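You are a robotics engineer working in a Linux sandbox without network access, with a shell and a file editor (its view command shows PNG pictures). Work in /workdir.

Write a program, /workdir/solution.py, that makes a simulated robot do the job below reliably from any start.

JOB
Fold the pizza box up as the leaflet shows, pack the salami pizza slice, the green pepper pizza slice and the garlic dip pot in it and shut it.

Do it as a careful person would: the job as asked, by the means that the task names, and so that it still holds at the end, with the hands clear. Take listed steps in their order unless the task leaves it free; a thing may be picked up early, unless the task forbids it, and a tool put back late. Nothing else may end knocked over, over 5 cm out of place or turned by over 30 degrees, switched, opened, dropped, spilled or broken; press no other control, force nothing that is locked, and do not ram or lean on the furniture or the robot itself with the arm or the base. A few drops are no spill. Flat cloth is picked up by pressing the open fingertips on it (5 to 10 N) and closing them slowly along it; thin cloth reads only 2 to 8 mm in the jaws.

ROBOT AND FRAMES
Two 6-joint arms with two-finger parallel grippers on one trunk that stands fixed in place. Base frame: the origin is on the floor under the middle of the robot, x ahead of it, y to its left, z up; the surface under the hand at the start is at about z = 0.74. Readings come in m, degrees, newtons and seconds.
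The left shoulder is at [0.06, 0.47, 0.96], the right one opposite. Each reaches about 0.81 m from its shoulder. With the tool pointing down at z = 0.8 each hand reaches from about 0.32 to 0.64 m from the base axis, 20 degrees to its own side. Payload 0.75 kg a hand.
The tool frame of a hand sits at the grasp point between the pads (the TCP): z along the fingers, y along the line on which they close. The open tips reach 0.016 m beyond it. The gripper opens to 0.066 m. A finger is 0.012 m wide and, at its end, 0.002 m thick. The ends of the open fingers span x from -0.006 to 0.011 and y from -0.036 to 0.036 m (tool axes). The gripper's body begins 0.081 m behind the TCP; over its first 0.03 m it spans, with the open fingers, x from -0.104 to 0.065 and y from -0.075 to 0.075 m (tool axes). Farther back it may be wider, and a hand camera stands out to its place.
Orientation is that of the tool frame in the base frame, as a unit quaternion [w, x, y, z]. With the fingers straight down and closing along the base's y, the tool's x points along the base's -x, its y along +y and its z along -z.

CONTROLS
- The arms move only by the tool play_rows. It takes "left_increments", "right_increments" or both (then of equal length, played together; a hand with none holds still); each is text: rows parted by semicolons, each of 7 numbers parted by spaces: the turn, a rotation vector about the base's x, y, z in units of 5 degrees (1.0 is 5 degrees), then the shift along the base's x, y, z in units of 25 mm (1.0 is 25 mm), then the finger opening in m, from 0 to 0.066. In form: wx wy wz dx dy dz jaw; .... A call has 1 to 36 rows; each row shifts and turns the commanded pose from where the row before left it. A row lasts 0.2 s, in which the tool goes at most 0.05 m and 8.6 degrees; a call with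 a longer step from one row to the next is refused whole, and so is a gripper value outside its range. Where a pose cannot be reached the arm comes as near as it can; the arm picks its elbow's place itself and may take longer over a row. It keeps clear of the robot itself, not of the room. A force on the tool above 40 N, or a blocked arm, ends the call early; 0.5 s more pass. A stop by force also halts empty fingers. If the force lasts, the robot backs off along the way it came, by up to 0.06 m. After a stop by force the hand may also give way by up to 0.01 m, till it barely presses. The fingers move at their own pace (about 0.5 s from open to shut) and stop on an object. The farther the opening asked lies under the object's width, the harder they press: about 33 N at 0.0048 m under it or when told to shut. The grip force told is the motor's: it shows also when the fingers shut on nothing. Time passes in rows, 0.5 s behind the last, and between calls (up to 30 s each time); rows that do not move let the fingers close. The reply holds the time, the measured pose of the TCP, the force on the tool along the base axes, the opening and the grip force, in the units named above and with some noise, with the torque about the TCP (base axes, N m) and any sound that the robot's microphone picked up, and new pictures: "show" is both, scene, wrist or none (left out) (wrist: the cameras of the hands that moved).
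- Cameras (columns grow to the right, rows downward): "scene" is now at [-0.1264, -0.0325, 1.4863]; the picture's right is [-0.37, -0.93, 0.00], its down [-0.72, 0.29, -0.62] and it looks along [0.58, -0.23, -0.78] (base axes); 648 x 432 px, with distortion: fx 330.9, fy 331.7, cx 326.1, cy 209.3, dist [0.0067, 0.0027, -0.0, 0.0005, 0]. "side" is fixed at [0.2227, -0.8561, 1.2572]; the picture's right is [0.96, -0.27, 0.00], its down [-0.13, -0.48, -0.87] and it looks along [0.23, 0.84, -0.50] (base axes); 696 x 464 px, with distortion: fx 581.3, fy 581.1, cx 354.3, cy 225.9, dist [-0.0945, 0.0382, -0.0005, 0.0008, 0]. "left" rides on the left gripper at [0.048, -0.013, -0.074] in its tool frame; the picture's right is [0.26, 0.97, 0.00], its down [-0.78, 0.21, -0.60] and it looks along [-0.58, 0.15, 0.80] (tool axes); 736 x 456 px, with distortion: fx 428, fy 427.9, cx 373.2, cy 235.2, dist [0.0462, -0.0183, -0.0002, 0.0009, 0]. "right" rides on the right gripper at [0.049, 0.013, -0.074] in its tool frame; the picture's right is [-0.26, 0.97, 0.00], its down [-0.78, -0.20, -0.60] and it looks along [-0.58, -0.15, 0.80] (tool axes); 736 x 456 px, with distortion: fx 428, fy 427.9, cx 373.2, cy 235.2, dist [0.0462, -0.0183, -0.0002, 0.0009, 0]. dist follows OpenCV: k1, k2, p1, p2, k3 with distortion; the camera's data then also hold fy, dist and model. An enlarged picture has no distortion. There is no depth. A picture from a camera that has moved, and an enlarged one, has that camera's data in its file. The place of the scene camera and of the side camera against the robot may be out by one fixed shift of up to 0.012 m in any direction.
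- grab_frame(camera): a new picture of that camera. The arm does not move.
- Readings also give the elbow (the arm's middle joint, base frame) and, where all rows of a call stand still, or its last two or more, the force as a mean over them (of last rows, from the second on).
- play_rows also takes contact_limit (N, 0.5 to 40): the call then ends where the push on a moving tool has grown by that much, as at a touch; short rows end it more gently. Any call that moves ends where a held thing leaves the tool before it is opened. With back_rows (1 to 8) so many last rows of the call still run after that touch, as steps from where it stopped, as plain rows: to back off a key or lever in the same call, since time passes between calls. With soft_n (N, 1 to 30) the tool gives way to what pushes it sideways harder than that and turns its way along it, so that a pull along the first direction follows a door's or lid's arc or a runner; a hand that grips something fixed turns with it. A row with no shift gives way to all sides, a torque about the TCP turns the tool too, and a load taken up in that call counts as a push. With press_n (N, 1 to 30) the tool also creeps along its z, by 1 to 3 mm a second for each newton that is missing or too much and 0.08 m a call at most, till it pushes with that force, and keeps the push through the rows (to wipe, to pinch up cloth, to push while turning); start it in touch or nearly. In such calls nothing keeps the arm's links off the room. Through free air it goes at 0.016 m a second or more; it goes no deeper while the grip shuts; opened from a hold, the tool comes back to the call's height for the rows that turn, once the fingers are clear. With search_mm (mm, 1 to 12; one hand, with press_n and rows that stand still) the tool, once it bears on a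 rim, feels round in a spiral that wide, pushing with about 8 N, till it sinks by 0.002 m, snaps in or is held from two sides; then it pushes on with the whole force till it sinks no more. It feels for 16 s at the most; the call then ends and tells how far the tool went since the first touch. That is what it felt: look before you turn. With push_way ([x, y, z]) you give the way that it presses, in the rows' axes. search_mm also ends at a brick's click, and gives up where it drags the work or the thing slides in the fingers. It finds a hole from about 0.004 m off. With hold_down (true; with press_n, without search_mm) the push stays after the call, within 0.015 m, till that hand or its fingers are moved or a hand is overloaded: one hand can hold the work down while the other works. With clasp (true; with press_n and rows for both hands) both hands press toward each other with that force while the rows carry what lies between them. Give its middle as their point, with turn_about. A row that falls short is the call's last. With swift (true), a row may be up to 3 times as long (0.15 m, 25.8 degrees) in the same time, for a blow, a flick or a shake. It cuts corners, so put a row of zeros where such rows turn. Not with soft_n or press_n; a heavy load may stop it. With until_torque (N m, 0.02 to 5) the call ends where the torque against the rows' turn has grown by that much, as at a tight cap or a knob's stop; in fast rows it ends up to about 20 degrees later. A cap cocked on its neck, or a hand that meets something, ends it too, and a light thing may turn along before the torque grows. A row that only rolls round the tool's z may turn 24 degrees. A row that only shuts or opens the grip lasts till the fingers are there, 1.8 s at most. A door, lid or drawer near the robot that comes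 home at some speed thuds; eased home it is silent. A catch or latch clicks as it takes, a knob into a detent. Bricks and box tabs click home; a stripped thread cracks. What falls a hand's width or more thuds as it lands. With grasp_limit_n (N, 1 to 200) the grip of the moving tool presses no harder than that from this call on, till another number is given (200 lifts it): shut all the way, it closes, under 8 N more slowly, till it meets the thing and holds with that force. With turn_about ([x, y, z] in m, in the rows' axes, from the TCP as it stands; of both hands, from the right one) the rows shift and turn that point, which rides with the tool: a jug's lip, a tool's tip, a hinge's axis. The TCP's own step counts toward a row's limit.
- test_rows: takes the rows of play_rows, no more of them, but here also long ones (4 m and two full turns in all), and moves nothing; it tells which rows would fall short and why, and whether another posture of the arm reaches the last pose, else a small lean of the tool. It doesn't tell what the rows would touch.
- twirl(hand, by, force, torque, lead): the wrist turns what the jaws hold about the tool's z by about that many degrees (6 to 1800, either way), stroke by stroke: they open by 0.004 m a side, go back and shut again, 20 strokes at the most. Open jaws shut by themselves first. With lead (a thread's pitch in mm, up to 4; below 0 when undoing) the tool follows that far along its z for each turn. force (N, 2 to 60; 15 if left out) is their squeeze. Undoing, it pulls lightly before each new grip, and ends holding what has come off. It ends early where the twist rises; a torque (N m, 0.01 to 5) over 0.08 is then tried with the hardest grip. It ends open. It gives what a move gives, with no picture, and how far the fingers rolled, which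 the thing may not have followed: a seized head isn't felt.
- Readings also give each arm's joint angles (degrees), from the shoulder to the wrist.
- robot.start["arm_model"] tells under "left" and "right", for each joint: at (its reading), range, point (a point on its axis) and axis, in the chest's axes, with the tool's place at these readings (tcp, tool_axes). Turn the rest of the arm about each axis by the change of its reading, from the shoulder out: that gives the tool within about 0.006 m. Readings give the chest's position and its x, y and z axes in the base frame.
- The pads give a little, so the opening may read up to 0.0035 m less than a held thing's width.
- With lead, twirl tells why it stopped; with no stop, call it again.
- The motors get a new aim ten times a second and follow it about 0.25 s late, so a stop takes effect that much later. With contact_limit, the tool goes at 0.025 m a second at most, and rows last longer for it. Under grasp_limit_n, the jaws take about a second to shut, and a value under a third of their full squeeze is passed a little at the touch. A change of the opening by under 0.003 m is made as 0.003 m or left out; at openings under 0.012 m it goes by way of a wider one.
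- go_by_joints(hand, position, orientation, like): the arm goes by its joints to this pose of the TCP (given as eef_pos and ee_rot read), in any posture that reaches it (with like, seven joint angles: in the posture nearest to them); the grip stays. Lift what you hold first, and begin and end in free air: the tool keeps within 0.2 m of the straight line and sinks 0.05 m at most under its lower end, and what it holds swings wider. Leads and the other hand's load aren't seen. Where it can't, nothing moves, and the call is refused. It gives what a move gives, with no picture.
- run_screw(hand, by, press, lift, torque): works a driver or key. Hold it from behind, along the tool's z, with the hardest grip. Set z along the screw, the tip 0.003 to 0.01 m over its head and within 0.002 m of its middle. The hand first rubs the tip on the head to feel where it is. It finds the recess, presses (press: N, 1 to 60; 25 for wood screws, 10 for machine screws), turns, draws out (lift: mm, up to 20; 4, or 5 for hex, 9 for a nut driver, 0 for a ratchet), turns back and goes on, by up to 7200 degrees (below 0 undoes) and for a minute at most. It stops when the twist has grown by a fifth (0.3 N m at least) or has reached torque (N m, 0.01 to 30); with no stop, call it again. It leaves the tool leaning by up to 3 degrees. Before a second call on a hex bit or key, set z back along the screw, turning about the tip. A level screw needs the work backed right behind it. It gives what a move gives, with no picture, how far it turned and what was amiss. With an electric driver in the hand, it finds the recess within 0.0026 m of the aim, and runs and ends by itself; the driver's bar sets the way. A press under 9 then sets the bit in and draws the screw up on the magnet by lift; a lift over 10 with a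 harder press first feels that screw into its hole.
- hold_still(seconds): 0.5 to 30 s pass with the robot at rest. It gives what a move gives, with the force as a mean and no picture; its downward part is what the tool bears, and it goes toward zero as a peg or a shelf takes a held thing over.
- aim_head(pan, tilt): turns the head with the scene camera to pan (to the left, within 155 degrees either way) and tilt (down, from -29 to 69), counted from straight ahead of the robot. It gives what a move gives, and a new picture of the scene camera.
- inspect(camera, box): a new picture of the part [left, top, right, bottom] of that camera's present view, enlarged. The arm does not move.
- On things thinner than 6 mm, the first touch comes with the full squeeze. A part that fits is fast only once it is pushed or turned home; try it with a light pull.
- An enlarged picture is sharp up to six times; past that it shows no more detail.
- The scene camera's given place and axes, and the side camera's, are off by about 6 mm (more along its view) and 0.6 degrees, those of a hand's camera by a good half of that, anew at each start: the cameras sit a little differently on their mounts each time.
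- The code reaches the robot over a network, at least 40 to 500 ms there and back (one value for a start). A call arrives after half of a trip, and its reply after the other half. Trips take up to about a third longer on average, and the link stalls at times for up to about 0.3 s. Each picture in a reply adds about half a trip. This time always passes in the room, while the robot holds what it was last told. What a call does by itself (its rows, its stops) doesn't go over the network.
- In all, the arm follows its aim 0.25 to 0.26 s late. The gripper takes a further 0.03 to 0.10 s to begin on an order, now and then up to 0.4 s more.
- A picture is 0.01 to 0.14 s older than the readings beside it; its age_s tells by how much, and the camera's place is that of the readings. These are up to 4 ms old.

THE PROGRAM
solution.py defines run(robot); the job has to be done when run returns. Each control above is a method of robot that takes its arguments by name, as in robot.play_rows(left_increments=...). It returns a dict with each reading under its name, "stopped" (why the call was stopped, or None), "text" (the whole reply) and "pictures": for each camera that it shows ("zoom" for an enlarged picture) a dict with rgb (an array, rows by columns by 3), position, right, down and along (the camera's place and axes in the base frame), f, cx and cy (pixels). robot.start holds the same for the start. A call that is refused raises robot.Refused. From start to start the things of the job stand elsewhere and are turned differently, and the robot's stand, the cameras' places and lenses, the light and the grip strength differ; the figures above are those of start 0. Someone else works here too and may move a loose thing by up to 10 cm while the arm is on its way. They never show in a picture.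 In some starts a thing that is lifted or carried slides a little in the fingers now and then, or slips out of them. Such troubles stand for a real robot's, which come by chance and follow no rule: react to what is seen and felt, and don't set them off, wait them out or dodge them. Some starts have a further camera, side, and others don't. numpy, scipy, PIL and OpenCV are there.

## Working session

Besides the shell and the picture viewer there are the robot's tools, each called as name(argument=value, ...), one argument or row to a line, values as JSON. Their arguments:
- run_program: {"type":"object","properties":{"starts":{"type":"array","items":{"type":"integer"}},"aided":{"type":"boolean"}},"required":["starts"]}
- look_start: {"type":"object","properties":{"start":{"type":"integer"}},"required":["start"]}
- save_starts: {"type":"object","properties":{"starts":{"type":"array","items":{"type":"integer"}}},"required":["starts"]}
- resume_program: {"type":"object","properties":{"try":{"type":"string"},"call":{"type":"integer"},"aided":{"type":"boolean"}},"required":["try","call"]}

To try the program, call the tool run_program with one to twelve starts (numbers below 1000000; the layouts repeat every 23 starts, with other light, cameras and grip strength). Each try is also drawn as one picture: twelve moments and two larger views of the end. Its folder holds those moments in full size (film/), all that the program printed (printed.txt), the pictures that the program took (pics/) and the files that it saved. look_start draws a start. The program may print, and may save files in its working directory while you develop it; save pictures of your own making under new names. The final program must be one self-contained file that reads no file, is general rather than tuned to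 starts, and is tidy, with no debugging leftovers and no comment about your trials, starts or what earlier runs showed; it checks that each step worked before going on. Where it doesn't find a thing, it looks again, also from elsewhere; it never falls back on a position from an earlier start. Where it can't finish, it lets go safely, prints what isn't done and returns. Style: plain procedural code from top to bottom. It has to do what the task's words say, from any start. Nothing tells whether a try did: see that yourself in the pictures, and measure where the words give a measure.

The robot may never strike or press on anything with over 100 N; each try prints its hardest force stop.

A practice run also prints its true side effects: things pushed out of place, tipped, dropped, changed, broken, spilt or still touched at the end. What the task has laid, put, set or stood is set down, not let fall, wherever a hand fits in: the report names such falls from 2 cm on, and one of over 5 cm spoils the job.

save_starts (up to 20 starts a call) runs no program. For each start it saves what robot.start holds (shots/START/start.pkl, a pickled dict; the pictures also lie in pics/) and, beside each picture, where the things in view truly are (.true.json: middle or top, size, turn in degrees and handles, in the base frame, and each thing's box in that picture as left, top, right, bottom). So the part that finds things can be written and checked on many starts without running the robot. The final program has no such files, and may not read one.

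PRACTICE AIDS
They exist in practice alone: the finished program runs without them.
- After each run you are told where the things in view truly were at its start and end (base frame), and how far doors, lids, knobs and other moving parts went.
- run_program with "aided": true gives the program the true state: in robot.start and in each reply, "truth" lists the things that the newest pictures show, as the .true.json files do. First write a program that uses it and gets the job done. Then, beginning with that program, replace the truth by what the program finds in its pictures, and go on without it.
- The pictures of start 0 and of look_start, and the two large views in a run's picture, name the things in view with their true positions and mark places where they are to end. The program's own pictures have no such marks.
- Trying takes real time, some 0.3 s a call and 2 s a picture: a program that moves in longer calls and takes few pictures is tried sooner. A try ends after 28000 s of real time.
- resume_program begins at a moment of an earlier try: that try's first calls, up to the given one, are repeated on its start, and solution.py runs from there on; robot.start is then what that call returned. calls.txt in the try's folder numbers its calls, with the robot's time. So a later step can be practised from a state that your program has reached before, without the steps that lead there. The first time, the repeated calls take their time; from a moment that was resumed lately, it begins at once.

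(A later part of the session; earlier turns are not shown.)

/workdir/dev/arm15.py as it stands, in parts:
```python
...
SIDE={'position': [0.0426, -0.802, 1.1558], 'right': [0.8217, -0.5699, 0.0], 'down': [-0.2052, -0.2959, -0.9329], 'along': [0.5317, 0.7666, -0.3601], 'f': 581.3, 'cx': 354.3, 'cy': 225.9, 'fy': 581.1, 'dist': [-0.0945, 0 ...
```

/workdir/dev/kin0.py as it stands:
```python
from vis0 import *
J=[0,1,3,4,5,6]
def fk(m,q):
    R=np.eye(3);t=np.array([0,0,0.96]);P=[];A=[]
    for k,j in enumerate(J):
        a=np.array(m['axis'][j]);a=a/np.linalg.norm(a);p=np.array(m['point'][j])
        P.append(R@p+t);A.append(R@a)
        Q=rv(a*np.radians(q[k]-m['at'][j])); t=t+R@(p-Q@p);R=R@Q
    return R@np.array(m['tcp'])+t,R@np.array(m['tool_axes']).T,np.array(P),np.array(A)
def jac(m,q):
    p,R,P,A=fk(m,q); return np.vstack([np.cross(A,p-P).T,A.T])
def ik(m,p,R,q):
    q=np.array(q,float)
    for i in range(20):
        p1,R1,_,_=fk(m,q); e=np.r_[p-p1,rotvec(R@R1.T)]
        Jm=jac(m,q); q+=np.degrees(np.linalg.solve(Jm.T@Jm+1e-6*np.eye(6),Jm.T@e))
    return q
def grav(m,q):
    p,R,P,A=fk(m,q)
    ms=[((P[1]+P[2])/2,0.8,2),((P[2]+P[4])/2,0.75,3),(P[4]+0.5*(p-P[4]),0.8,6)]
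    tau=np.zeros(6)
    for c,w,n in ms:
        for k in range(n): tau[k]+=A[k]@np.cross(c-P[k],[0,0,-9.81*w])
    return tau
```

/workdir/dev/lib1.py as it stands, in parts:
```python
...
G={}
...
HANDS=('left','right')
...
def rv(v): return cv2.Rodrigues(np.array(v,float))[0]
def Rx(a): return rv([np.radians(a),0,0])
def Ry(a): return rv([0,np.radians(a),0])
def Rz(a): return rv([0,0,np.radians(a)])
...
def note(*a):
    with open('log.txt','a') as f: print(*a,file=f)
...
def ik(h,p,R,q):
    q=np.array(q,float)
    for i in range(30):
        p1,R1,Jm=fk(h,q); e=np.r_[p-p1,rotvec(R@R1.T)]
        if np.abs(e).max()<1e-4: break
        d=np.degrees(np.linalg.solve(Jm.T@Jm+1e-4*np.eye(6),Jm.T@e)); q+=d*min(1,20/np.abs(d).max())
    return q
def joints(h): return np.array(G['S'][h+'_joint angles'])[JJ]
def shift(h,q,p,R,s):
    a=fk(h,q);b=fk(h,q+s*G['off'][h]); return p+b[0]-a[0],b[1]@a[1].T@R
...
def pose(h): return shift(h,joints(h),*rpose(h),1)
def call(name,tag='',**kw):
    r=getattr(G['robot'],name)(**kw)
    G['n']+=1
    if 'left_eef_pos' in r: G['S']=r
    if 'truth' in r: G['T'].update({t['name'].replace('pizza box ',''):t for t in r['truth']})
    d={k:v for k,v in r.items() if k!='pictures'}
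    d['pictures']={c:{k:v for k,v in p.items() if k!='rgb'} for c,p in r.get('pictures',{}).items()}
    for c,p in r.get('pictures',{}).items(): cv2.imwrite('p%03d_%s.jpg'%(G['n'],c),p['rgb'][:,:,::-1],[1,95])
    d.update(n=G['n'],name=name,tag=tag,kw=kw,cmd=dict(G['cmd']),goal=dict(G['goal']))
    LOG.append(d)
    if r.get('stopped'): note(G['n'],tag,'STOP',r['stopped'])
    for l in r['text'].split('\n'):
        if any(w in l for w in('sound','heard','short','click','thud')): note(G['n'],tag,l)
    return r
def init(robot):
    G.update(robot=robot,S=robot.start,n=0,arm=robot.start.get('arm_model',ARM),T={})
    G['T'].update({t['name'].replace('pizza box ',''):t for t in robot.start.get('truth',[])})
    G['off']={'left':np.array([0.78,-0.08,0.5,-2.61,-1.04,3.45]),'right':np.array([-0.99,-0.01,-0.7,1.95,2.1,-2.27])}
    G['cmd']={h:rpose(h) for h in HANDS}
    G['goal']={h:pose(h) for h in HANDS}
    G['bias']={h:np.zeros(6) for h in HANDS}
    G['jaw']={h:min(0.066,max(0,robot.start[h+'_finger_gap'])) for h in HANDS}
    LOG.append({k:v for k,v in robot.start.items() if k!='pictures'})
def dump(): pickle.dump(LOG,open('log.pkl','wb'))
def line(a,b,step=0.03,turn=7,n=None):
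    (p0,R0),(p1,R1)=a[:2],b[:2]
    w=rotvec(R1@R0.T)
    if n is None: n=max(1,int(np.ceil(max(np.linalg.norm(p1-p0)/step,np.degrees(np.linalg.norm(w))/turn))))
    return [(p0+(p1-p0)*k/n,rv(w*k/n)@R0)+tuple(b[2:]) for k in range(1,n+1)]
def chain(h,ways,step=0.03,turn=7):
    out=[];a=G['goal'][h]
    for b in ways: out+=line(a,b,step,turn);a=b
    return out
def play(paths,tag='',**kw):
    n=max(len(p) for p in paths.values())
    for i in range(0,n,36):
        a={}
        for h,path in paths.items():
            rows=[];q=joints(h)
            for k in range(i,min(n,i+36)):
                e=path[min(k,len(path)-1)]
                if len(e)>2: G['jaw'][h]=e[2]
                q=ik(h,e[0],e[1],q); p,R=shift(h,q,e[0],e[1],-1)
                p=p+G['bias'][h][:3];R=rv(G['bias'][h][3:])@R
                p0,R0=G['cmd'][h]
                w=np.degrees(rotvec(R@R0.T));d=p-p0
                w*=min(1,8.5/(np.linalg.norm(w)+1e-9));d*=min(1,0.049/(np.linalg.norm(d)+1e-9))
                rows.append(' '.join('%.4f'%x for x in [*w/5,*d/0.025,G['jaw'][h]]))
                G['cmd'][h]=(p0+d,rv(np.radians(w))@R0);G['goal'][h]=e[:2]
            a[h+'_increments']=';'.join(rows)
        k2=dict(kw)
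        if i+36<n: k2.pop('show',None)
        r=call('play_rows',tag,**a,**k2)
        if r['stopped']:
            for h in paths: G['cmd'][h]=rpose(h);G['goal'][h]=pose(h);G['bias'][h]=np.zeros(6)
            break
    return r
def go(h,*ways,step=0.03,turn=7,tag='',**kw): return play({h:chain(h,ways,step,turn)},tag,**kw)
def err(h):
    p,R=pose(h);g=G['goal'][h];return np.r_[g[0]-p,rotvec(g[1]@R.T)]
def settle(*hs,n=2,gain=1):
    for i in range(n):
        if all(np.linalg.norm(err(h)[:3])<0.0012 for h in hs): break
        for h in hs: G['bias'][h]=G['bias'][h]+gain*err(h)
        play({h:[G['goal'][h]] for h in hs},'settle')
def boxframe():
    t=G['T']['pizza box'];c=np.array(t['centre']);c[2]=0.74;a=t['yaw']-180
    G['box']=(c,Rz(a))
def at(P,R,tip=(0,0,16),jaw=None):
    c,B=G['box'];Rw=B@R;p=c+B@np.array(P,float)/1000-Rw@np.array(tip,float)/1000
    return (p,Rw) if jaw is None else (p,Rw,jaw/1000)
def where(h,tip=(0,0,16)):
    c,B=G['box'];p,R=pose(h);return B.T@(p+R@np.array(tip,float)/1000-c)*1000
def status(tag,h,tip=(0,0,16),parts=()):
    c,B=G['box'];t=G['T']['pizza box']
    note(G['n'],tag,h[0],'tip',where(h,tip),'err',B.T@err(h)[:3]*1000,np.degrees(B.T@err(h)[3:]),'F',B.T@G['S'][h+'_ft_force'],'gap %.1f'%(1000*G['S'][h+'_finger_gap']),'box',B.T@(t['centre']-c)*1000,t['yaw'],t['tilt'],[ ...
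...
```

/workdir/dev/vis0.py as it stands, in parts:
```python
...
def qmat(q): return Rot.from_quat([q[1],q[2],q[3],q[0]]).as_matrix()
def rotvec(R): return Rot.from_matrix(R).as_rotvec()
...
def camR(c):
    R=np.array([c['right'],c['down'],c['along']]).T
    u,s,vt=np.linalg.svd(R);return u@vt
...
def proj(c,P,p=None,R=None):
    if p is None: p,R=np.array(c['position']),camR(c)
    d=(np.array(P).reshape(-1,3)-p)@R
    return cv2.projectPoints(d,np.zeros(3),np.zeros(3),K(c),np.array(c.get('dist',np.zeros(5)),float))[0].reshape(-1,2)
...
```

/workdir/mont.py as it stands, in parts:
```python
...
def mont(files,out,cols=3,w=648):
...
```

View /workdir/m.png

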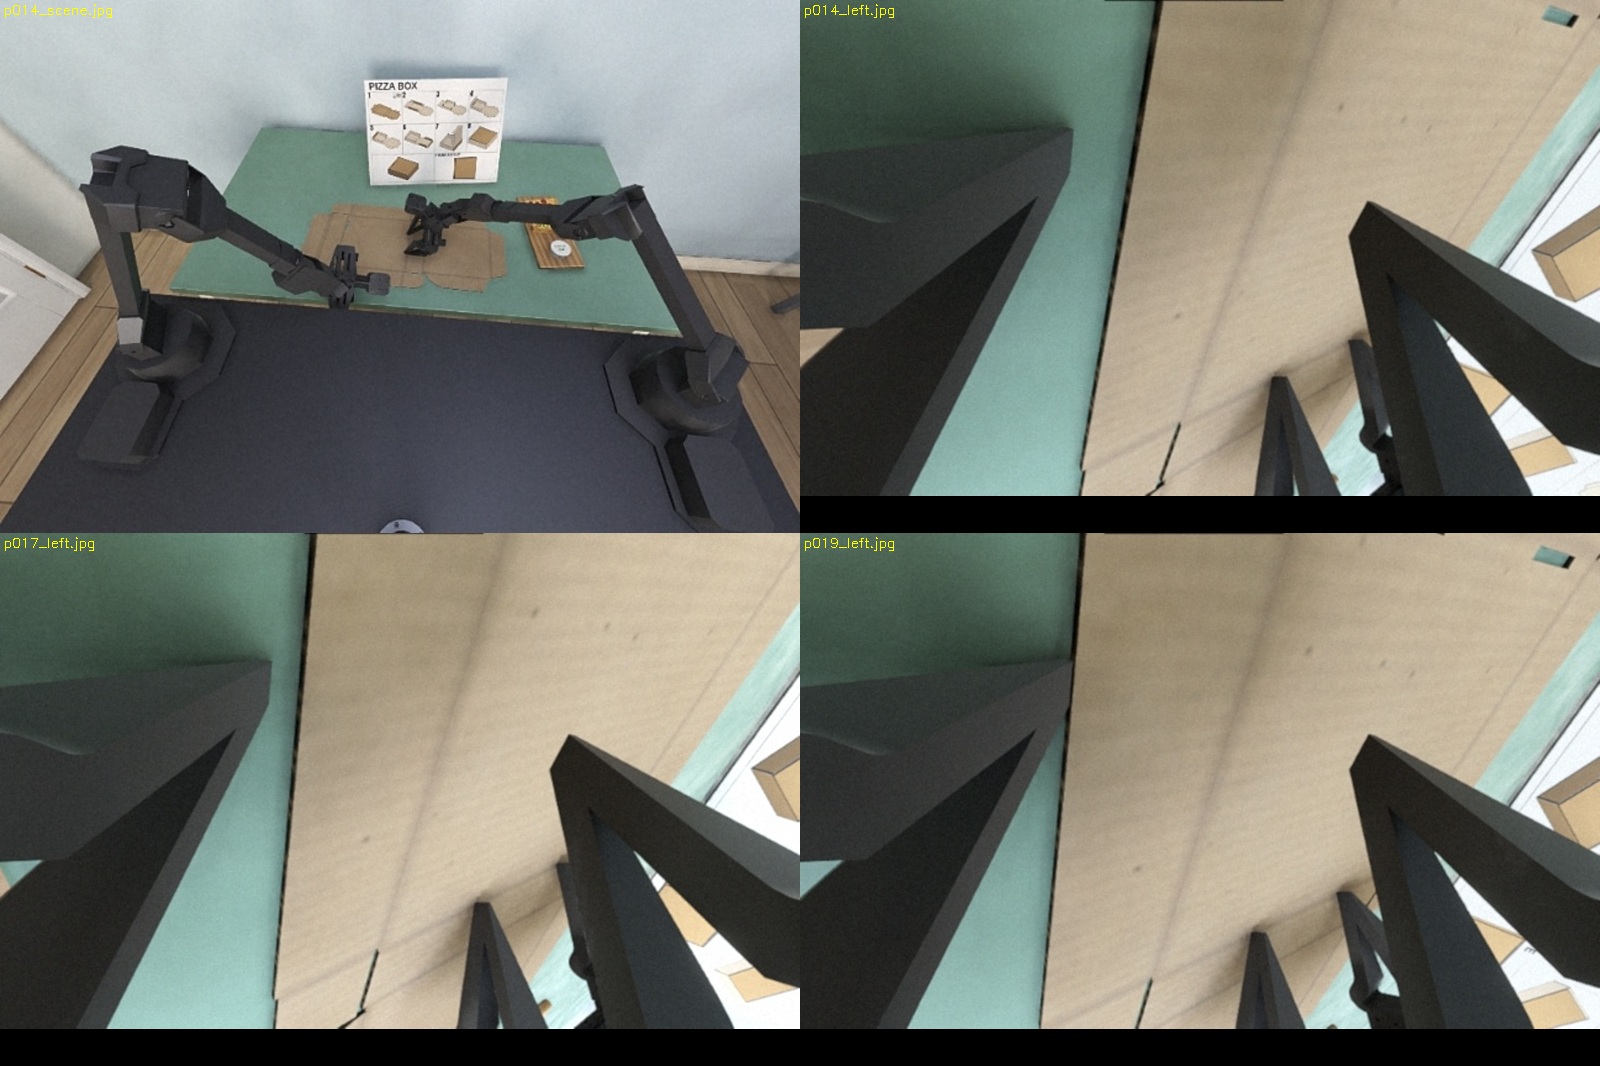

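```bash
cd /workdir/dev; cat > stiff.py <<'E'
from kin0 import *
L=pickle.load(open('../runs/005_start15/log.pkl','rb')); am=L[0]['arm_model']
for h,ns in(('right',range(3,11)),('left',[11,12,13,14,15])):
  for n in ns:
    d=L[n]; m=am[h]; q=np.array(d[h+'_joint angles'])[J]; Jm=jac(m,q); tp,tR=np.array(d[h+'_eef_pos']),qmat(d[h+'_ee_rot'])
    lag=np.linalg.solve(Jm,np.r_[d['cmd'][h][0]-tp,rotvec(d['cmd'][h][1]@tR.T)])
    print(h,n,q,'lag',np.degrees(lag),'tau',-Jm.T@np.r_[d[h+'_ft_force'],d[h+'_moment']],d[h+'_moment'])
E
python3 stiff.py
cat > tips.py <<'E'
from vis0 import *
ims=[]
for h in('left','right'):
  for s in range(0,23,4):
    d=pickle.load(open(f'../shots/{s}/start.pkl','rb')); c=d['pictures'][h]; tp,tR=np.array(d[h+'_eef_pos']),qmat(d[h+'_ee_rot'])
    print(h,s,tR.T@(c['position']-tp)*1000,(tR.T@camR(c))[:,2],c['f'],c['cx'],c['cy'],c['rgb'].shape,d['pictures']['scene']['rgb'].shape,d['pictures']['scene']['f'],d['pictures']['scene']['position'],d[h+'_finger_gap'])
    im=c['rgb'][:,:,::-1].copy()
    for P in[(x,y,16) for x in(-6,0,6,11) for y in(-33,33)]:
        u=proj(c,tp+tR@np.array(P)/1000)[0]; cv2.circle(im,tuple(np.round(u).astype(int)),2,(0,0,255),-1)
    ims.append(im)
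import sys; sys.path.append('..'); from mont import mont
mont(ims,'../m.png',4,480)
E
python3 tips.py
```

```text
right 3 [ 46.4  52.6  74.8  51.5  32.1 -80.9] lag [ 0.2   0.39 -1.24 -1.78 -0.61  1.58] tau [-1.52  1.18 -1.84  0.11 -1.71 -0.02] [-0.07, 0.09, 0.04]
right 4 [ 46.3  53.2  73.4  49.8  31.7 -79.6] lag [ 0.39  0.19 -1.21 -2.21 -0.66  2.19] tau [-1.25  0.16 -2.61  0.28 -1.86  0.04] [0.03, 0.09, 0.12]
right 5 [ 46.4  53.3  73.2  49.4  31.7 -79. ] lag [ 0.6  -0.05 -0.92 -2.02 -0.78  2.06] tau [-0.54  0.29 -1.88  0.27 -1.27  0.04] [0.0, 0.01, 0.06]
right 6 [ 46.3  53.7  72.9  50.4  31.2 -80. ] lag [ 0.62  0.71 -0.98 -2.42 -0.8   2.14] tau [-0.37  3.85 -0.15 -0.02 -1.14  0.02] [-0.11, -0.03, -0.01]
right 7 [ 46.3  53.9  72.7  51.1  30.9 -80.6] lag [ 0.59  1.07 -0.82 -2.18 -0.82  1.7 ] tau [-0.32  4.96  0.06 -0.05 -1.32  0.03] [-0.11, -0.02, 0.02]
right 8 [ 46.3  54.2  72.3  52.   30.7 -81.4] lag [ 0.61  1.42 -0.7  -2.42 -0.99  1.73] tau [-0.59  7.11  1.32 -0.44 -1.34 -0.06] [-0.06, 0.13, 0.02]
right 9 [ 46.3  54.4  72.1  52.9  30.5 -82.2] lag [ 0.61  1.8  -0.69 -2.86 -1.02  1.98] tau [-0.26  8.22  1.84 -0.57 -1.41 -0.11] [-0.05, 0.29, 0.1]
right 10 [ 46.3  54.8  71.7  53.7  30.4 -82.7] lag [ 0.63  2.07 -0.39 -3.   -1.21  1.81] tau [ 0.48  9.66  2.65 -0.66 -1.29 -0.13] [-0.11, 0.41, 0.17]
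left 11 [ 64.2  21.1 129.1 -65.2  32.8  29.6] lag [ 1.43  2.52 -0.73 -5.38  0.94  6.61] tau [ 0.82  0.43 -1.79 -0.28 -1.13  0.02] [0.13, -0.02, 0.06]
left 12 [ 65.6  23.7 128.4 -70.6  33.4  36.2] lag [ 1.33  2.56 -1.14 -4.05  1.59  5.31] tau [ 0.72  0.34 -2.3  -0.43 -0.94  0.04] [-0.04, 0.13, -0.08]
left 13 [ 65.7  24.  128.1 -70.6  34.2  36.3] lag [ 1.1   2.24 -0.94 -3.61  1.21  4.86] tau [ 1.03 -0.4  -2.4  -0.49 -0.83 -0.04] [-0.14, 0.05, -0.05]
left 14 [ 66.1  25.5 127.9 -72.9  34.4  38.9] lag [ 0.74  3.22 -1.15 -4.1   0.53  5.68] tau [-0.15  5.52 -2.01 -0.3  -1.89  0.41] [0.2, 0.99, -0.34]
left 15 [ 66.   25.5 127.8 -73.   34.3  37.8] lag [-0.82  3.54 -1.93 -4.54  0.1   5.68] tau [-1.28  4.58 -6.1  -1.49 -2.34  0.37] [0.44, 0.9, -0.12]
left 0 [ 48.25 -13.36 -73.73] [-0.58  0.15  0.8 ] 428.0 373.2 235.2 (456, 736, 3) (432, 648, 3) 330.9 [-0.13 -0.03  1.49] 0.066
left 4 [ 48.56 -12.56 -73.91] [-0.58  0.15  0.8 ] 428.0 373.2 235.2 (456, 736, 3) (432, 648, 3) 278.7 [-0.14 -0.04  1.48] 0.0659
left 8 [ 48.68 -12.75 -74.11] [-0.58  0.15  0.8 ] 428.0 373.2 235.2 (456, 736, 3) (432, 648, 3) 256.0 [-0.13 -0.02  1.47] 0.0661
left 12 [ 48.46 -13.55 -74.23] [-0.57  0.15  0.8 ] 428.0 373.2 235.2 (456, 736, 3) (432, 648, 3) 259.4 [-0.14 -0.02  1.47] 0.066
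left 16 [ 48.64 -12.71 -74.19] [-0.58  0.15  0.8 ] 428.0 373.2 235.2 (456, 736, 3) (432, 648, 3) 335.1 [-0.13 -0.03  1.48] 0.0659
left 20 [ 48.16 -12.91 -73.79] [-0.58  0.15  0.8 ] 428.0 373.2 235.2 (456, 736, 3) (432, 648, 3) 301.2 [-0.13 -0.01  1.47] 0.066
right 0 [ 48.19  13.2  -73.99] [-0.58 -0.15  0.8 ] 428.0 373.2 235.2 (456, 736, 3) (432, 648, 3) 330.9 [-0.13 -0.03  1.49] 0.066
right 4 [ 49.11  12.75 -73.81] [-0.58 -0.15  0.8 ] 428.0 373.2 235.2 (456, 736, 3) (432, 648, 3) 278.7 [-0.14 -0.04  1.48] 0.0659
right 8 [ 48.94  12.6  -73.78] [-0.58 -0.15  0.8 ] 428.0 373.2 235.2 (456, 736, 3) (432, 648, 3) 256.0 [-0.13 -0.02  1.47] 0.0661
right 12 [ 48.04  12.45 -73.92] [-0.58 -0.15  0.8 ] 428.0 373.2 235.2 (456, 736, 3) (432, 648, 3) 259.4 [-0.14 -0.02  1.47] 0.066
right 16 [ 48.91  12.7  -73.68] [-0.58 -0.15  0.8 ] 428.0 373.2 235.2 (456, 736, 3) (432, 648, 3) 335.1 [-0.13 -0.03  1.48] 0.0659
right 20 [ 48.88  13.75 -73.71] [-0.58 -0.15  0.8 ] 428.0 373.2 235.2 (456, 736, 3) (432, 648, 3) 301.2 [-0.13 -0.01  1.47] 0.066
```

View /workdir/m.png

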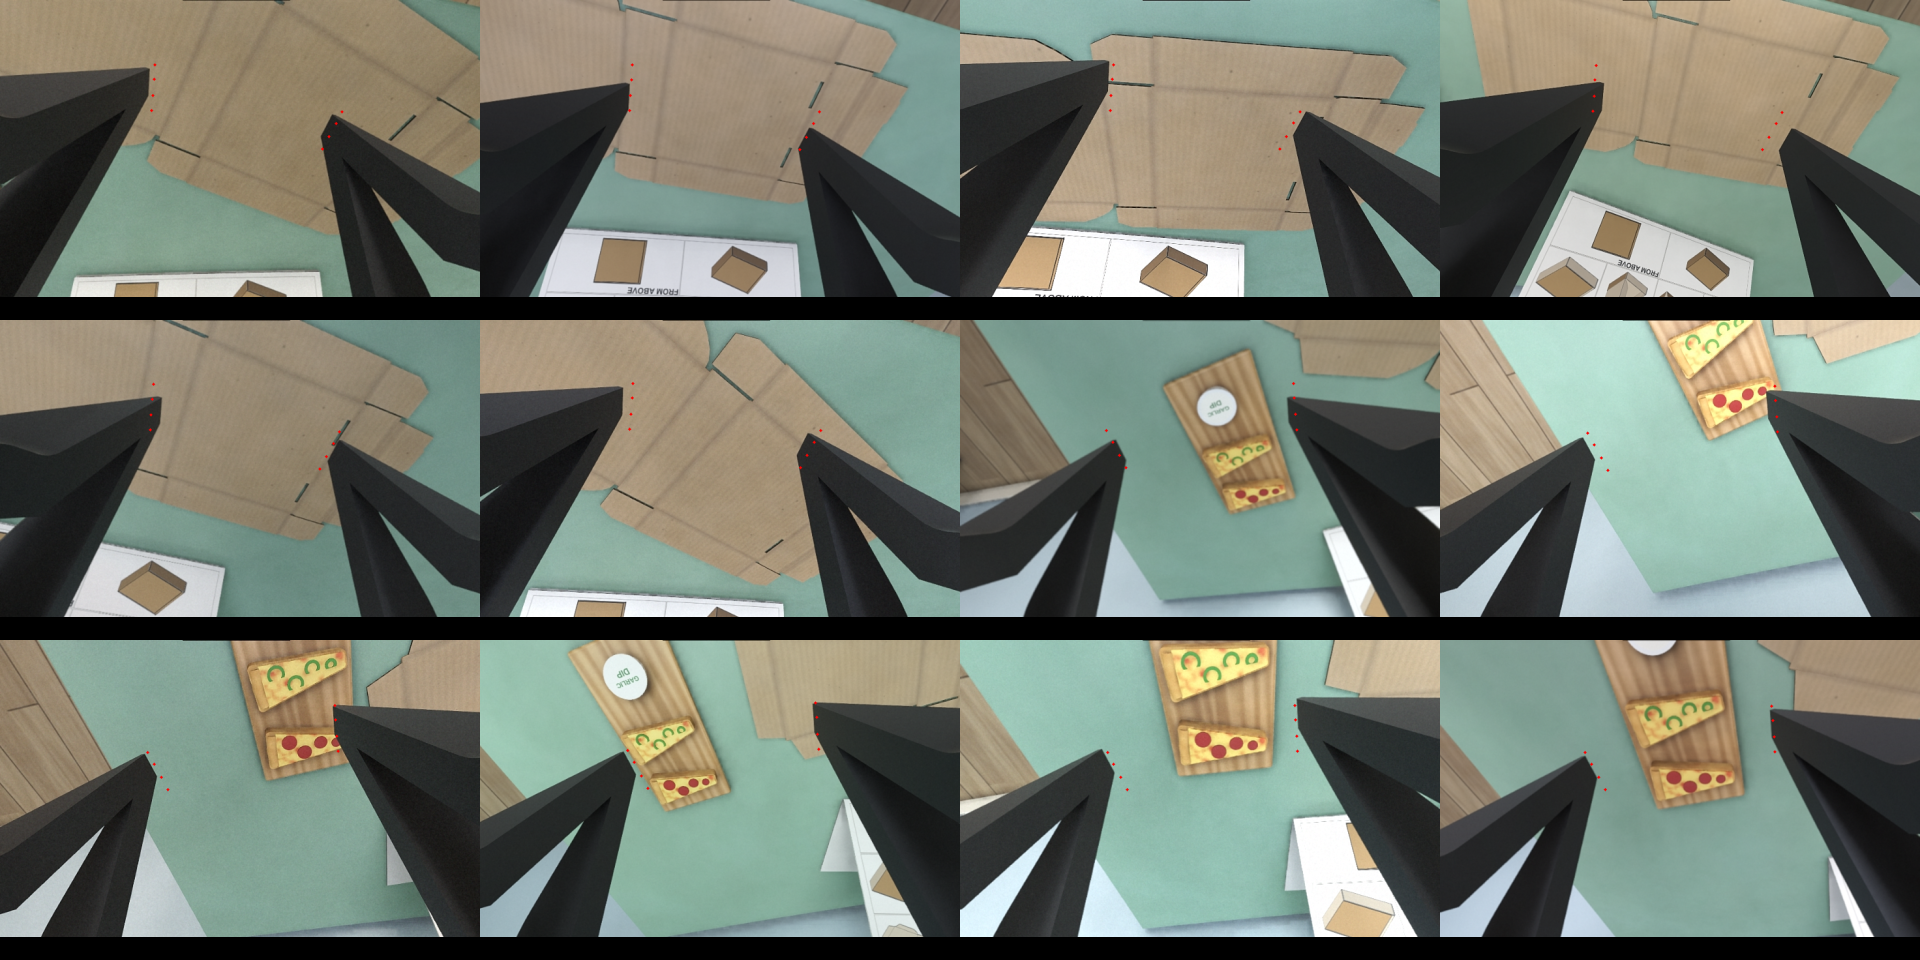

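```bash
cd /workdir/dev; cat > lagfit.py <<'E'
from kin0 import *
L=pickle.load(open('../runs/004_start15/log.pkl','rb')); am=L[0]['arm_model']
DOWN=np.diag([-1.,1.,-1.])
for h in('left','right'):
    m=am[h]; R00=qmat(L[0][h+'_ee_rot']); rows=[]; qprev=np.array(L[0][h+'_joint angles'])[J]
    for i,d in enumerate(L):
        if d.get('name')=='grab_frame' and d['kw']['camera']==h and d['n'] not in(51,54,97,100):
            e=L[i-1]; q=np.array(e[h+'_joint angles'])[J]; Jm=jac(m,q); tp,tR=np.array(e[h+'_eef_pos']),qmat(e[h+'_ee_rot'])
            pc,Rc=d['cmd'][h]; Rc=Rc@R00.T@DOWN
            p0,R0=L[i-3]['cmd'][h] 
            v=np.linalg.solve(Jm,np.r_[pc-p0,rotvec(d['cmd'][h][1]@R0.T)])
            rows.append((np.r_[pc-tp,rotvec(Rc@tR.T)],Jm,grav(m,q),np.degrees(v),tR,q,e))
    def pred(x,r):
        _,Jm,g,v,tR,q,e=r
        p,R,P,A=fk(m,q)
        gm=np.array([A[k]@np.cross(R@[-1,0,0],[0,0,-1.]) if k>2 else 0 for k in range(6)])
        return np.radians(x[3:9]*np.tanh(v/1.)+x[9:15]*g+x[15:21]*gm)
    def fun(x): return np.r_[np.concatenate([(r[0]+np.r_[x[:3],0,0,0]-r[1]@pred(x,r))/([.001]*3+[.005]*3) for r in rows]),x[3:]*.1]
    o=least_squares(fun,np.zeros(21)); x=o.x
    print(h,'p0',x[:3]*1000,'fric',x[3:9],'grav',x[9:15],'mount',x[15:],'rms',np.sqrt(np.mean(o.fun**2)))
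    for r in rows: print(np.degrees(np.linalg.solve(r[1],r[0]+np.r_[x[:3],0,0,0])),np.degrees(pred(x,r)),np.sign(r[3]).astype(int),(r[0]+np.r_[x[:3],0,0,0]-r[1]@pred(x,r))[:3]*1000)
E
python3 lagfit.py
```

```text
left p0 [ 2.41 -1.71  7.97] fric [ 0.22  0.37  0.06  0.06 -0.03  0.25] grav [ 0.   -0.05 -0.39 -1.27  0.09  0.13] mount [-0.    0.   -0.   -0.12 -0.12 -0.39] rms 1.0405441716681256
[ 0.32  0.39 -1.35 -0.09 -0.34  0.6 ] [ 0.22  0.07 -1.26 -0.07 -0.06  0.24] [ 1  1 -1 -1 -1  1] [ 0.48 -1.26 -1.78]
[ 0.24  0.31 -1.46 -0.14 -0.14  0.53] [ 0.22 -0.   -1.27 -0.09 -0.11  0.25] [ 1  1 -1 -1  1  1] [ 0.42 -0.48 -1.7 ]
[-0.17 -1.09 -0.37  0.01 -0.36  0.11] [-0.22 -0.44 -1.06 -0.02 -0.09 -0.26] [-1 -1  1 -1 -1 -1] [-1.95  0.74  1.98]
[-0.2  -1.16 -0.55 -0.08 -0.39  0.12] [-0.22 -0.71 -1.17  0.05 -0.1  -0.27] [-1 -1 -1 -1  1 -1] [-1.56  1.25  0.61]
[ 0.15  0.04 -1.06 -0.02 -0.33  0.67] [ 0.22 -0.03 -1.2   0.12 -0.11  0.23] [ 1  1 -1  1  1  1] [ 0.41  0.98 -1.26]
[-0.14 -0.07 -1.45  0.09 -0.12 -0.08] [-0.22 -0.1  -1.37  0.05  0.02 -0.27] [-1  1 -1 -1  1 -1] [ 0.11 -1.18  0.04]
[-0.31 -1.08 -0.16  1.06 -0.56 -0.13] [-0.22 -0.72 -0.94  0.42  0.03 -0.26] [-1 -1  1  1 -1 -1] [-1.43  1.05 -0.01]
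[ 0.17  0.48 -2.02 -0.    0.7   0.44] [ 0.22 -0.04 -1.1  -0.25 -0.11  0.44] [ 1  1 -1  1  1  1] [ 0.22 -1.12 -0.06]
[-0.31 -0.75 -0.68 -0.2  -0.16  0.11] [-0.22  0.02 -0.87  0.24 -0.08 -0.45] [-1  1  1  1 -1 -1] [1.36 0.47 4.58]
[ 0.26  0.29 -1.28 -0.7   0.1   0.97] [ 0.22  0.04 -1.04 -0.42 -0.02  0.25] [ 1  1 -1 -1  1  1] [ 0.81 -0.72 -0.57]
[-0.15  0.57 -2.44 -0.05  0.72  0.23] [-0.22 -0.06 -1.19  0.25 -0.15 -0.25] [-1  1 -1  1  1 -1] [ 1.65 -0.89  0.04]
[ 0.2   0.26 -1.64 -0.17 -0.07  0.54] [ 0.22 -0.07 -1.31 -0.18  0.03  0.25] [ 1  1 -1 -1  1  1] [ 0.93 -0.9  -1.47]
[ 0.11 -1.03  0.16 -1.71 -0.55  1.5 ] [ 0.01 -0.7  -0.83 -0.38 -0.07 -0.01] [ 1 -1  1 -1 -1 -1] [-1.46  2.09 -0.4 ]
right p0 [3.93 1.19 6.94] fric [0.13 0.73 0.44 0.08 0.15 0.28] grav [ 0.   -0.11 -0.32 -0.97  0.23  0.01] mount [ 0.   -0.   -0.    0.05  0.1  -0.05] rms 0.6231546979212972
[ 0.09  0.   -1.01  0.05 -0.2   0.41] [ 0.13  0.06 -1.45  0.04  0.22  0.28] [ 1  1 -1  1  1  1] [-0.41 -0.85 -1.67]
[ 0.04 -0.11 -1.37  0.1  -0.07  0.45] [ 0.13 -0.02 -1.43  0.03 -0.04  0.28] [ 1  1 -1  1 -1  1] [ 0.35 -0.35  0.46]
[-0.26 -1.4  -0.54  0.03  0.13 -0.27] [-0.13 -1.41 -0.47 -0.06 -0.05 -0.28] [-1 -1  1 -1 -1 -1] [ 0.28 -0.7   0.23]
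[-0.29 -0.59 -1.3  -0.01  0.27 -0.03] [-0.13 -0.18 -1.39 -0.09  0.2  -0.28] [-1  1 -1 -1  1 -1] [ 0.52 -0.81  2.84]
[ 0.11  0.21 -1.9  -0.05  0.55  0.55] [ 0.13 -0.1  -1.4  -0.01  0.21  0.28] [ 1  1 -1  1  1  1] [ 0.96  0.48 -0.35]
[-0.1  -0.24 -1.2  -0.14 -0.2   0.04] [-0.13 -0.19 -1.51 -0.11  0.12 -0.28] [-1  1 -1 -1  1 -1] [-0.25  0.08 -1.09]
[ 0.22 -1.59 -0.84  0.05  0.09  0.76] [ 0.13 -1.61 -0.58  0.26 -0.08  0.28] [ 1 -1  1  1 -1  1] [0.09 0.89 0.92]
[ 0.14 -1.28 -0.43  0.95  0.04 -0.32] [ 0.12 -1.38 -0.35  0.26 -0.06  0.25] [ 1 -1  1  1 -1  1] [-0.36  1.18  0.02]
[ 0.03 -0.01 -1.6  -0.15  0.27  0.08] [ 0.13 -0.12 -1.32 -0.22  0.11  0.3 ] [ 1  1 -1 -1  1  1] [0.8  0.21 0.25]
[ 0.1  -1.37 -0.4  -0.12 -0.09  0.16] [ 0.13 -1.43 -0.37 -0.29 -0.18  0.28] [ 1 -1  1 -1 -1  1] [-0.13 -0.49 -0.56]
[-0.1   0.01 -1.64  0.27  0.54 -0.06] [-0.13 -0.12 -1.34  0.28  0.16 -0.28] [-1  1 -1  1  1 -1] [-0.16  0.2   0.47]
[ 0.17 -0.36 -1.   -0.1  -0.22  0.63] [ 0.13 -0.15 -1.47 -0.05  0.09  0.28] [ 1  1 -1 -1  1  1] [-0.75 -0.51 -0.36]
[ 0.05 -1.12 -0.5  -0.01  0.04 -0.24] [-0.12 -1.37 -0.28 -0.35 -0.14 -0.25] [-1 -1  1 -1 -1 -1] [-0.96  0.67 -1.16]
```

```bash
cd /workdir/dev; python3 - <<'E'
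s=open('lib1.py').read()
a=s.index('def shift(');b=s.index('def call(')
s=s[:a]+'''STIFF=np.array([43,265,227,10,37,10.4])
FRIC=np.array([0.18,0.68,0.45,0.08,0.1,0.27])
def rpose(h): return np.array(G['S'][h+'_eef_pos']),qmat(G['S'][h+'_ee_rot'])
def qtrue(h): return ik(h,*rpose(h),joints(h))+G['off'][h]
def pose(h): return fk(h,qtrue(h))[:2]
def sag(h,q,R,Jm):
    t=0.45*9.81*0.2*Jm[3:].T@np.cross(R[:,2],[0,0,-1.])
    return np.array([0,-0.55,-0.95,-1.1*t[3],0,0])
'''+s[b:]
s=s.replace("G['cmd']={h:rpose(h) for h in HANDS}","G['cmd']={h:(rpose(h)[0]+[0.0025,-0.0015 if h=='left' else 0.0015,0.0075],DOWN) for h in HANDS}\n    G['q']={h:qtrue(h) for h in HANDS};G['dir']={h:np.zeros(6) for h in HANDS};G['F']={h:np.zeros(3) for h in HANDS}")
a=s.index('def line(');b=s.index('def boxframe(')
s=s[:a]+'''def line(a,b,step=0.03,turn=7,n=None):
    (p0,R0),(p1,R1)=a[:2],b[:2]
    w=rotvec(R1@R0.T)
    if n is None: n=max(1,int(np.ceil(max(np.linalg.norm(p1-p0)/step,np.degrees(np.linalg.norm(w))/turn,np.linalg.norm(b[3][:3]-a[3][:3])/4))))
    j1=a[2] if b[2] is None else b[2]
    return [(p0+(p1-p0)*k/n,rv(w*k/n)@R0,a[2]+(j1-a[2])*k/n,a[3]+(b[3]-a[3])*k/n) for k in range(1,n+1)]
def chain(h,ways,step=0.03,turn=7):
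    out=[];a=G['goal'][h]
    for b in ways: out+=line(a,b,step,turn);a=out[-1]
    return out
def resync(h):
    G['cmd'][h]=rpose(h);G['goal'][h]=(*pose(h),G['goal'][h][2],np.zeros(6));G['q'][h]=qtrue(h)
def play(paths,tag='',**kw):
    n=max(len(p) for p in paths.values())
    for i in range(0,n,36):
        a={}
        for h,path in paths.items():
            rows=[]
            for k in range(i,min(n,i+36)):
                e=path[min(k,len(path)-1)]
                q=ik(h,e[0],e[1],G['q'][h]); G['dir'][h]=np.clip(G['dir'][h]+(q-G['q'][h])/0.1,-1,1);G['q'][h]=q
                _,R,Jm=fk(h,q)
                p,R,_=fk(h,q-G['off'][h]+FRIC*G['dir'][h]+sag(h,q,R,Jm)+G['bias'][h]+np.degrees(Jm.T@e[3]/STIFF))
                p0,R0=G['cmd'][h]
                w=np.degrees(rotvec(R@R0.T));d=p-p0
                w*=min(1,8.5/(np.linalg.norm(w)+1e-9));d*=min(1,0.049/(np.linalg.norm(d)+1e-9))
                rows.append(' '.join('%.4f'%x for x in [*w/5,*d/0.025,min(0.066,max(0,e[2]))]))
                G['cmd'][h]=(p0+d,rv(np.radians(w))@R0);G['goal'][h]=e
            a[h+'_increments']=';'.join(rows)
        k2=dict(kw)
        if i+36<n: k2.pop('show',None)
        r=call('play_rows',tag,**a,**k2)
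        if r['stopped']:
            for h in paths: resync(h)
            break
    return r
def go(h,*ways,step=0.03,turn=7,tag='',rest=1,**kw):
    c=chain(h,ways,step,turn);return play({h:c+[c[-1]]*rest},tag,**kw)
def both(L,R,step=0.03,turn=7,tag='',**kw):
    a,b=chain('left',L,step,turn),chain('right',R,step,turn);return play({'left':a+a[-1:],'right':b+b[-1:]},tag,**kw)
def err(h):
    p,R=pose(h);g=G['goal'][h];return np.r_[g[0]-p,rotvec(g[1]@R.T)]
def settle(*hs,n=2,tol=0.0012):
    for i in range(n):
        if all(np.linalg.norm(err(h)[:3])<tol for h in hs): break
        for h in hs:
            q=qtrue(h);G['bias'][h]=G['bias'][h]+np.clip(G['q'][h]-q,-2,2);G['q'][h]=q
        play({h:[G['goal'][h]]*3 for h in hs},'settle')
'''+s[b:]
s=s.replace("G['goal']={h:pose(h) for h in HANDS}","G['goal']={h:(*pose(h),robot.start[h+'_finger_gap'],np.zeros(6)) for h in HANDS}")
a=s.index('def at(');b=s.index('def where(')
s=s[:a]+'''def at(P,R,tip=(1,0,16),jaw=None,F=(0,0,0)):
    c,B=G['box'];Rw=B@R;t=Rw@np.array(tip,float)/1000;F=B@np.array(F,float)
    return c+B@np.array(P,float)/1000-t,Rw,None if jaw is None else jaw/1000,np.r_[F,np.cross(t,F)]
'''+s[b:]
s=s.replace("np.array(robot.start","np.array(robot.start")
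open('lib2.py','w').write(s)
E
cat > e3.py <<'E'
def main(robot):
    boxframe()
    r=call('aim_head',pan=5,tilt=55); G['cams']={'scene':r['pictures']['scene'],'side':SIDE}
    RH=Rx(35)@Rz(90)@DOWN; th=(7,0,16)
    def RLf(a): return Ry(-a)@Rz(-90)@DOWN
    tip=(1,-33,16)
    both([at((-60,150,200),Rz(-45)@DOWN,jaw=66),at((-150,60,60),RLf(35),tip)],[at((0,-200,200),Rz(45)@DOWN,jaw=66),at((0,-70,40),RH,th)])
    go('right',at((0,-70,10),RH,th));status('r',"right",th);settle('right');status('r',"right",th)
    for f in(0,10,20,28):
        go('right',at((0,-70,3),RH,th,F=(0,0,-f)));status('press %d'%f,'right',th)
    ps=['right side']
    for al,fx in[(35,5),(35,9),(10,6),(50,6)]:
        call('grab_frame',camera='scene');boxframe();RL=RLf(al);note('---',al,fx)
        go('left',at((-150,50,30),RL,tip),at((-150,50,8),RL,tip));status('l','left',tip);settle('left');status('l','left',tip)
        def st(x,z,F,show='wrist'):
            go('left',at((x,50,z),RL,tip,F=F),step=0.003,show=show);status('scoop %d %d'%(x,z),'left',tip,ps)
        st(-145,1.5,(0,0,-2),'none');st(-140.6,1.5,(fx*.6,0,-1),'none');st(-140.6,1.5,(fx,0,0))
        for a in(4,10,20):
            c,s=np.cos(np.radians(a)),np.sin(np.radians(a))
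            st(-91.5-49*c,1.5+49*s,(fx*c+1.5*s,0,-fx*s+1.5*c))
        if G['T']['right side']['now']>8: break
    for a in(40,60,80,100):
        c,s=np.cos(np.radians(a)),np.sin(np.radians(a))
        st(-91.5-40*c,1.5+40*s,(2*s,0,2*c))
    st(-150,50,(0,0,0))
E
cat lib2.py arm15.py e3.py > ../solution.py
```

```text
(no output)
```

run_program(
  starts=[15],
  aided=true,
)

```text
start 15: the program ran to its end; ended at 73 s after 41 calls; force stops 0; side effects: pizza box is still touched; picture: runs/006_start15/film.png
truly, at the start (base frame, m): pizza box middle [0.431, 0.124, 0.741], turned 178.0 degrees; salami pizza slice middle [0.611, -0.359, 0.762], turned 92.0 degrees; pizza box inside top [0.431, 0.122, 0.743], turned 178.0 degrees; green pepper pizza slice middle [0.526, -0.368, 0.762], turned 101.0 degrees; garlic dip pot middle [0.439, -0.378, 0.763], turned -83.0 degrees; pizza board middle [0.526, -0.368, 0.746], turned -83.0 degrees; pizza box right back ear middle [0.311, 0.007, 0.741], turned to 0.0 degrees (shut 90.0, open 0.0); pizza box right side middle [0.315, 0.127, 0.741], turned to 0.0 degrees (shut 90.0, open 0.0); pizza box back wall middle [0.427, 0.003, 0.741], turned to -0.0 degrees (shut 90.0, open 0.0); pizza box lid flap middle [0.421, -0.225, 0.741], turned to 0.0 degrees (shut 90.0, open 0.0); pizza box right lid wing middle [0.318, -0.114, 0.741], turned to 0.0 degrees (shut 90.0, open 0.0); pizza box lid middle [0.424, -0.113, 0.741], turned to 0.0 degrees (shut 90.0, open 0.0); pizza box right front ear middle [0.319, 0.25, 0.741], turned to -0.0 degrees (shut 90.0, open 0.0); pizza box left back ear middle [0.543, 0.0, 0.741], turned to 0.0 degrees (shut 90.0, open 0.0); pizza box left side middle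 [0.547, 0.12, 0.741], turned to 0.0 degrees (shut 90.0, open 0.0); pizza box front wall middle [0.435, 0.245, 0.741], turned to -0.0 degrees (shut 90.0, open 0.0)
truly, at the end (base frame, m): pizza box middle [0.45, 0.102, 0.741], turned 168.0 degrees; salami pizza slice middle [0.611, -0.359, 0.762], turned 92.0 degrees; pizza box inside top [0.45, 0.101, 0.743], turned 168.0 degrees; green pepper pizza slice middle [0.526, -0.368, 0.762], turned 101.0 degrees; garlic dip pot middle [0.439, -0.378, 0.763], turned -83.0 degrees; pizza box back wall middle [0.425, -0.016, 0.741], turned to 0.1 degrees (shut 90.0, open 0.0); pizza box right side middle [0.337, 0.126, 0.745], turned to 8.5 degrees (shut 90.0, open 0.0); pizza box right front ear middle [0.362, 0.246, 0.745], turned to 0.1 degrees (shut 90.0, open 0.0); pizza box right back ear middle [0.312, 0.008, 0.745], turned to 0.2 degrees (shut 90.0, open 0.0); pizza box left back ear middle [0.539, -0.04, 0.742], turned to 0.1 degrees (shut 90.0, open 0.0); pizza box left side middle [0.564, 0.079, 0.742], turned to 0.1 degrees (shut 90.0, open 0.0); pizza box front wall middle [0.475, 0.221, 0.742], turned to 0.0 degrees (shut 90.0, open 0.0); pizza box lid middle [0.401, -0.13, 0.742], turned to -0.1 degrees (shut 90.0, open 0.0); pizza box wall top middle [0.481, 0.248, 0.742], turned to 0.0 degrees (shut 90.0, open 0.0); pizza box inner wall middle [0.486, 0.275, 0.742], turned to 0.0 degrees (shut 90.0, open 0.0); pizza box right lid wing middle [0.297, -0.111, 0.742], turned to 0.0 degrees (shut 90.0, open 0.0)
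truly, parts that move: pizza box right back ear turns from 90 (shut) to 0 (open) degrees: 0 at the start, 0 to 0.2 on the way, 0.2 at the end; pizza box right side turns from 90 (shut) to 0 (open) degrees: 0 at the start, 0 to 23.7 on the way, 8.5 at the end; pizza box back wall turns from 90 (shut) to 0 (open) degrees: -0 at the start, -0 to 0.1 on the way, 0.1 at the end; pizza box lid flap turns from 90 (shut) to 0 (open) degrees: 0 at the start, 0 to 0 on the way, 0 at the end; pizza box right lid wing turns from 90 (shut) to 0 (open) degrees: 0 at the start, 0 to 0 on the way, 0 at the end; pizza box lid turns from 90 (shut) to 0 (open) degrees: 0 at the start, -0.1 to 0 on the way, -0.1 at the end; pizza box right front ear turns from 90 (shut) to 0 (open) degrees: -0 at the start, -0 to 0.2 on the way, 0.1 at the end; pizza box left back ear turns from 90 (shut) to 0 (open) degrees: 0 at the start, 0 to 0.1 on the way, 0.1 at the end
```

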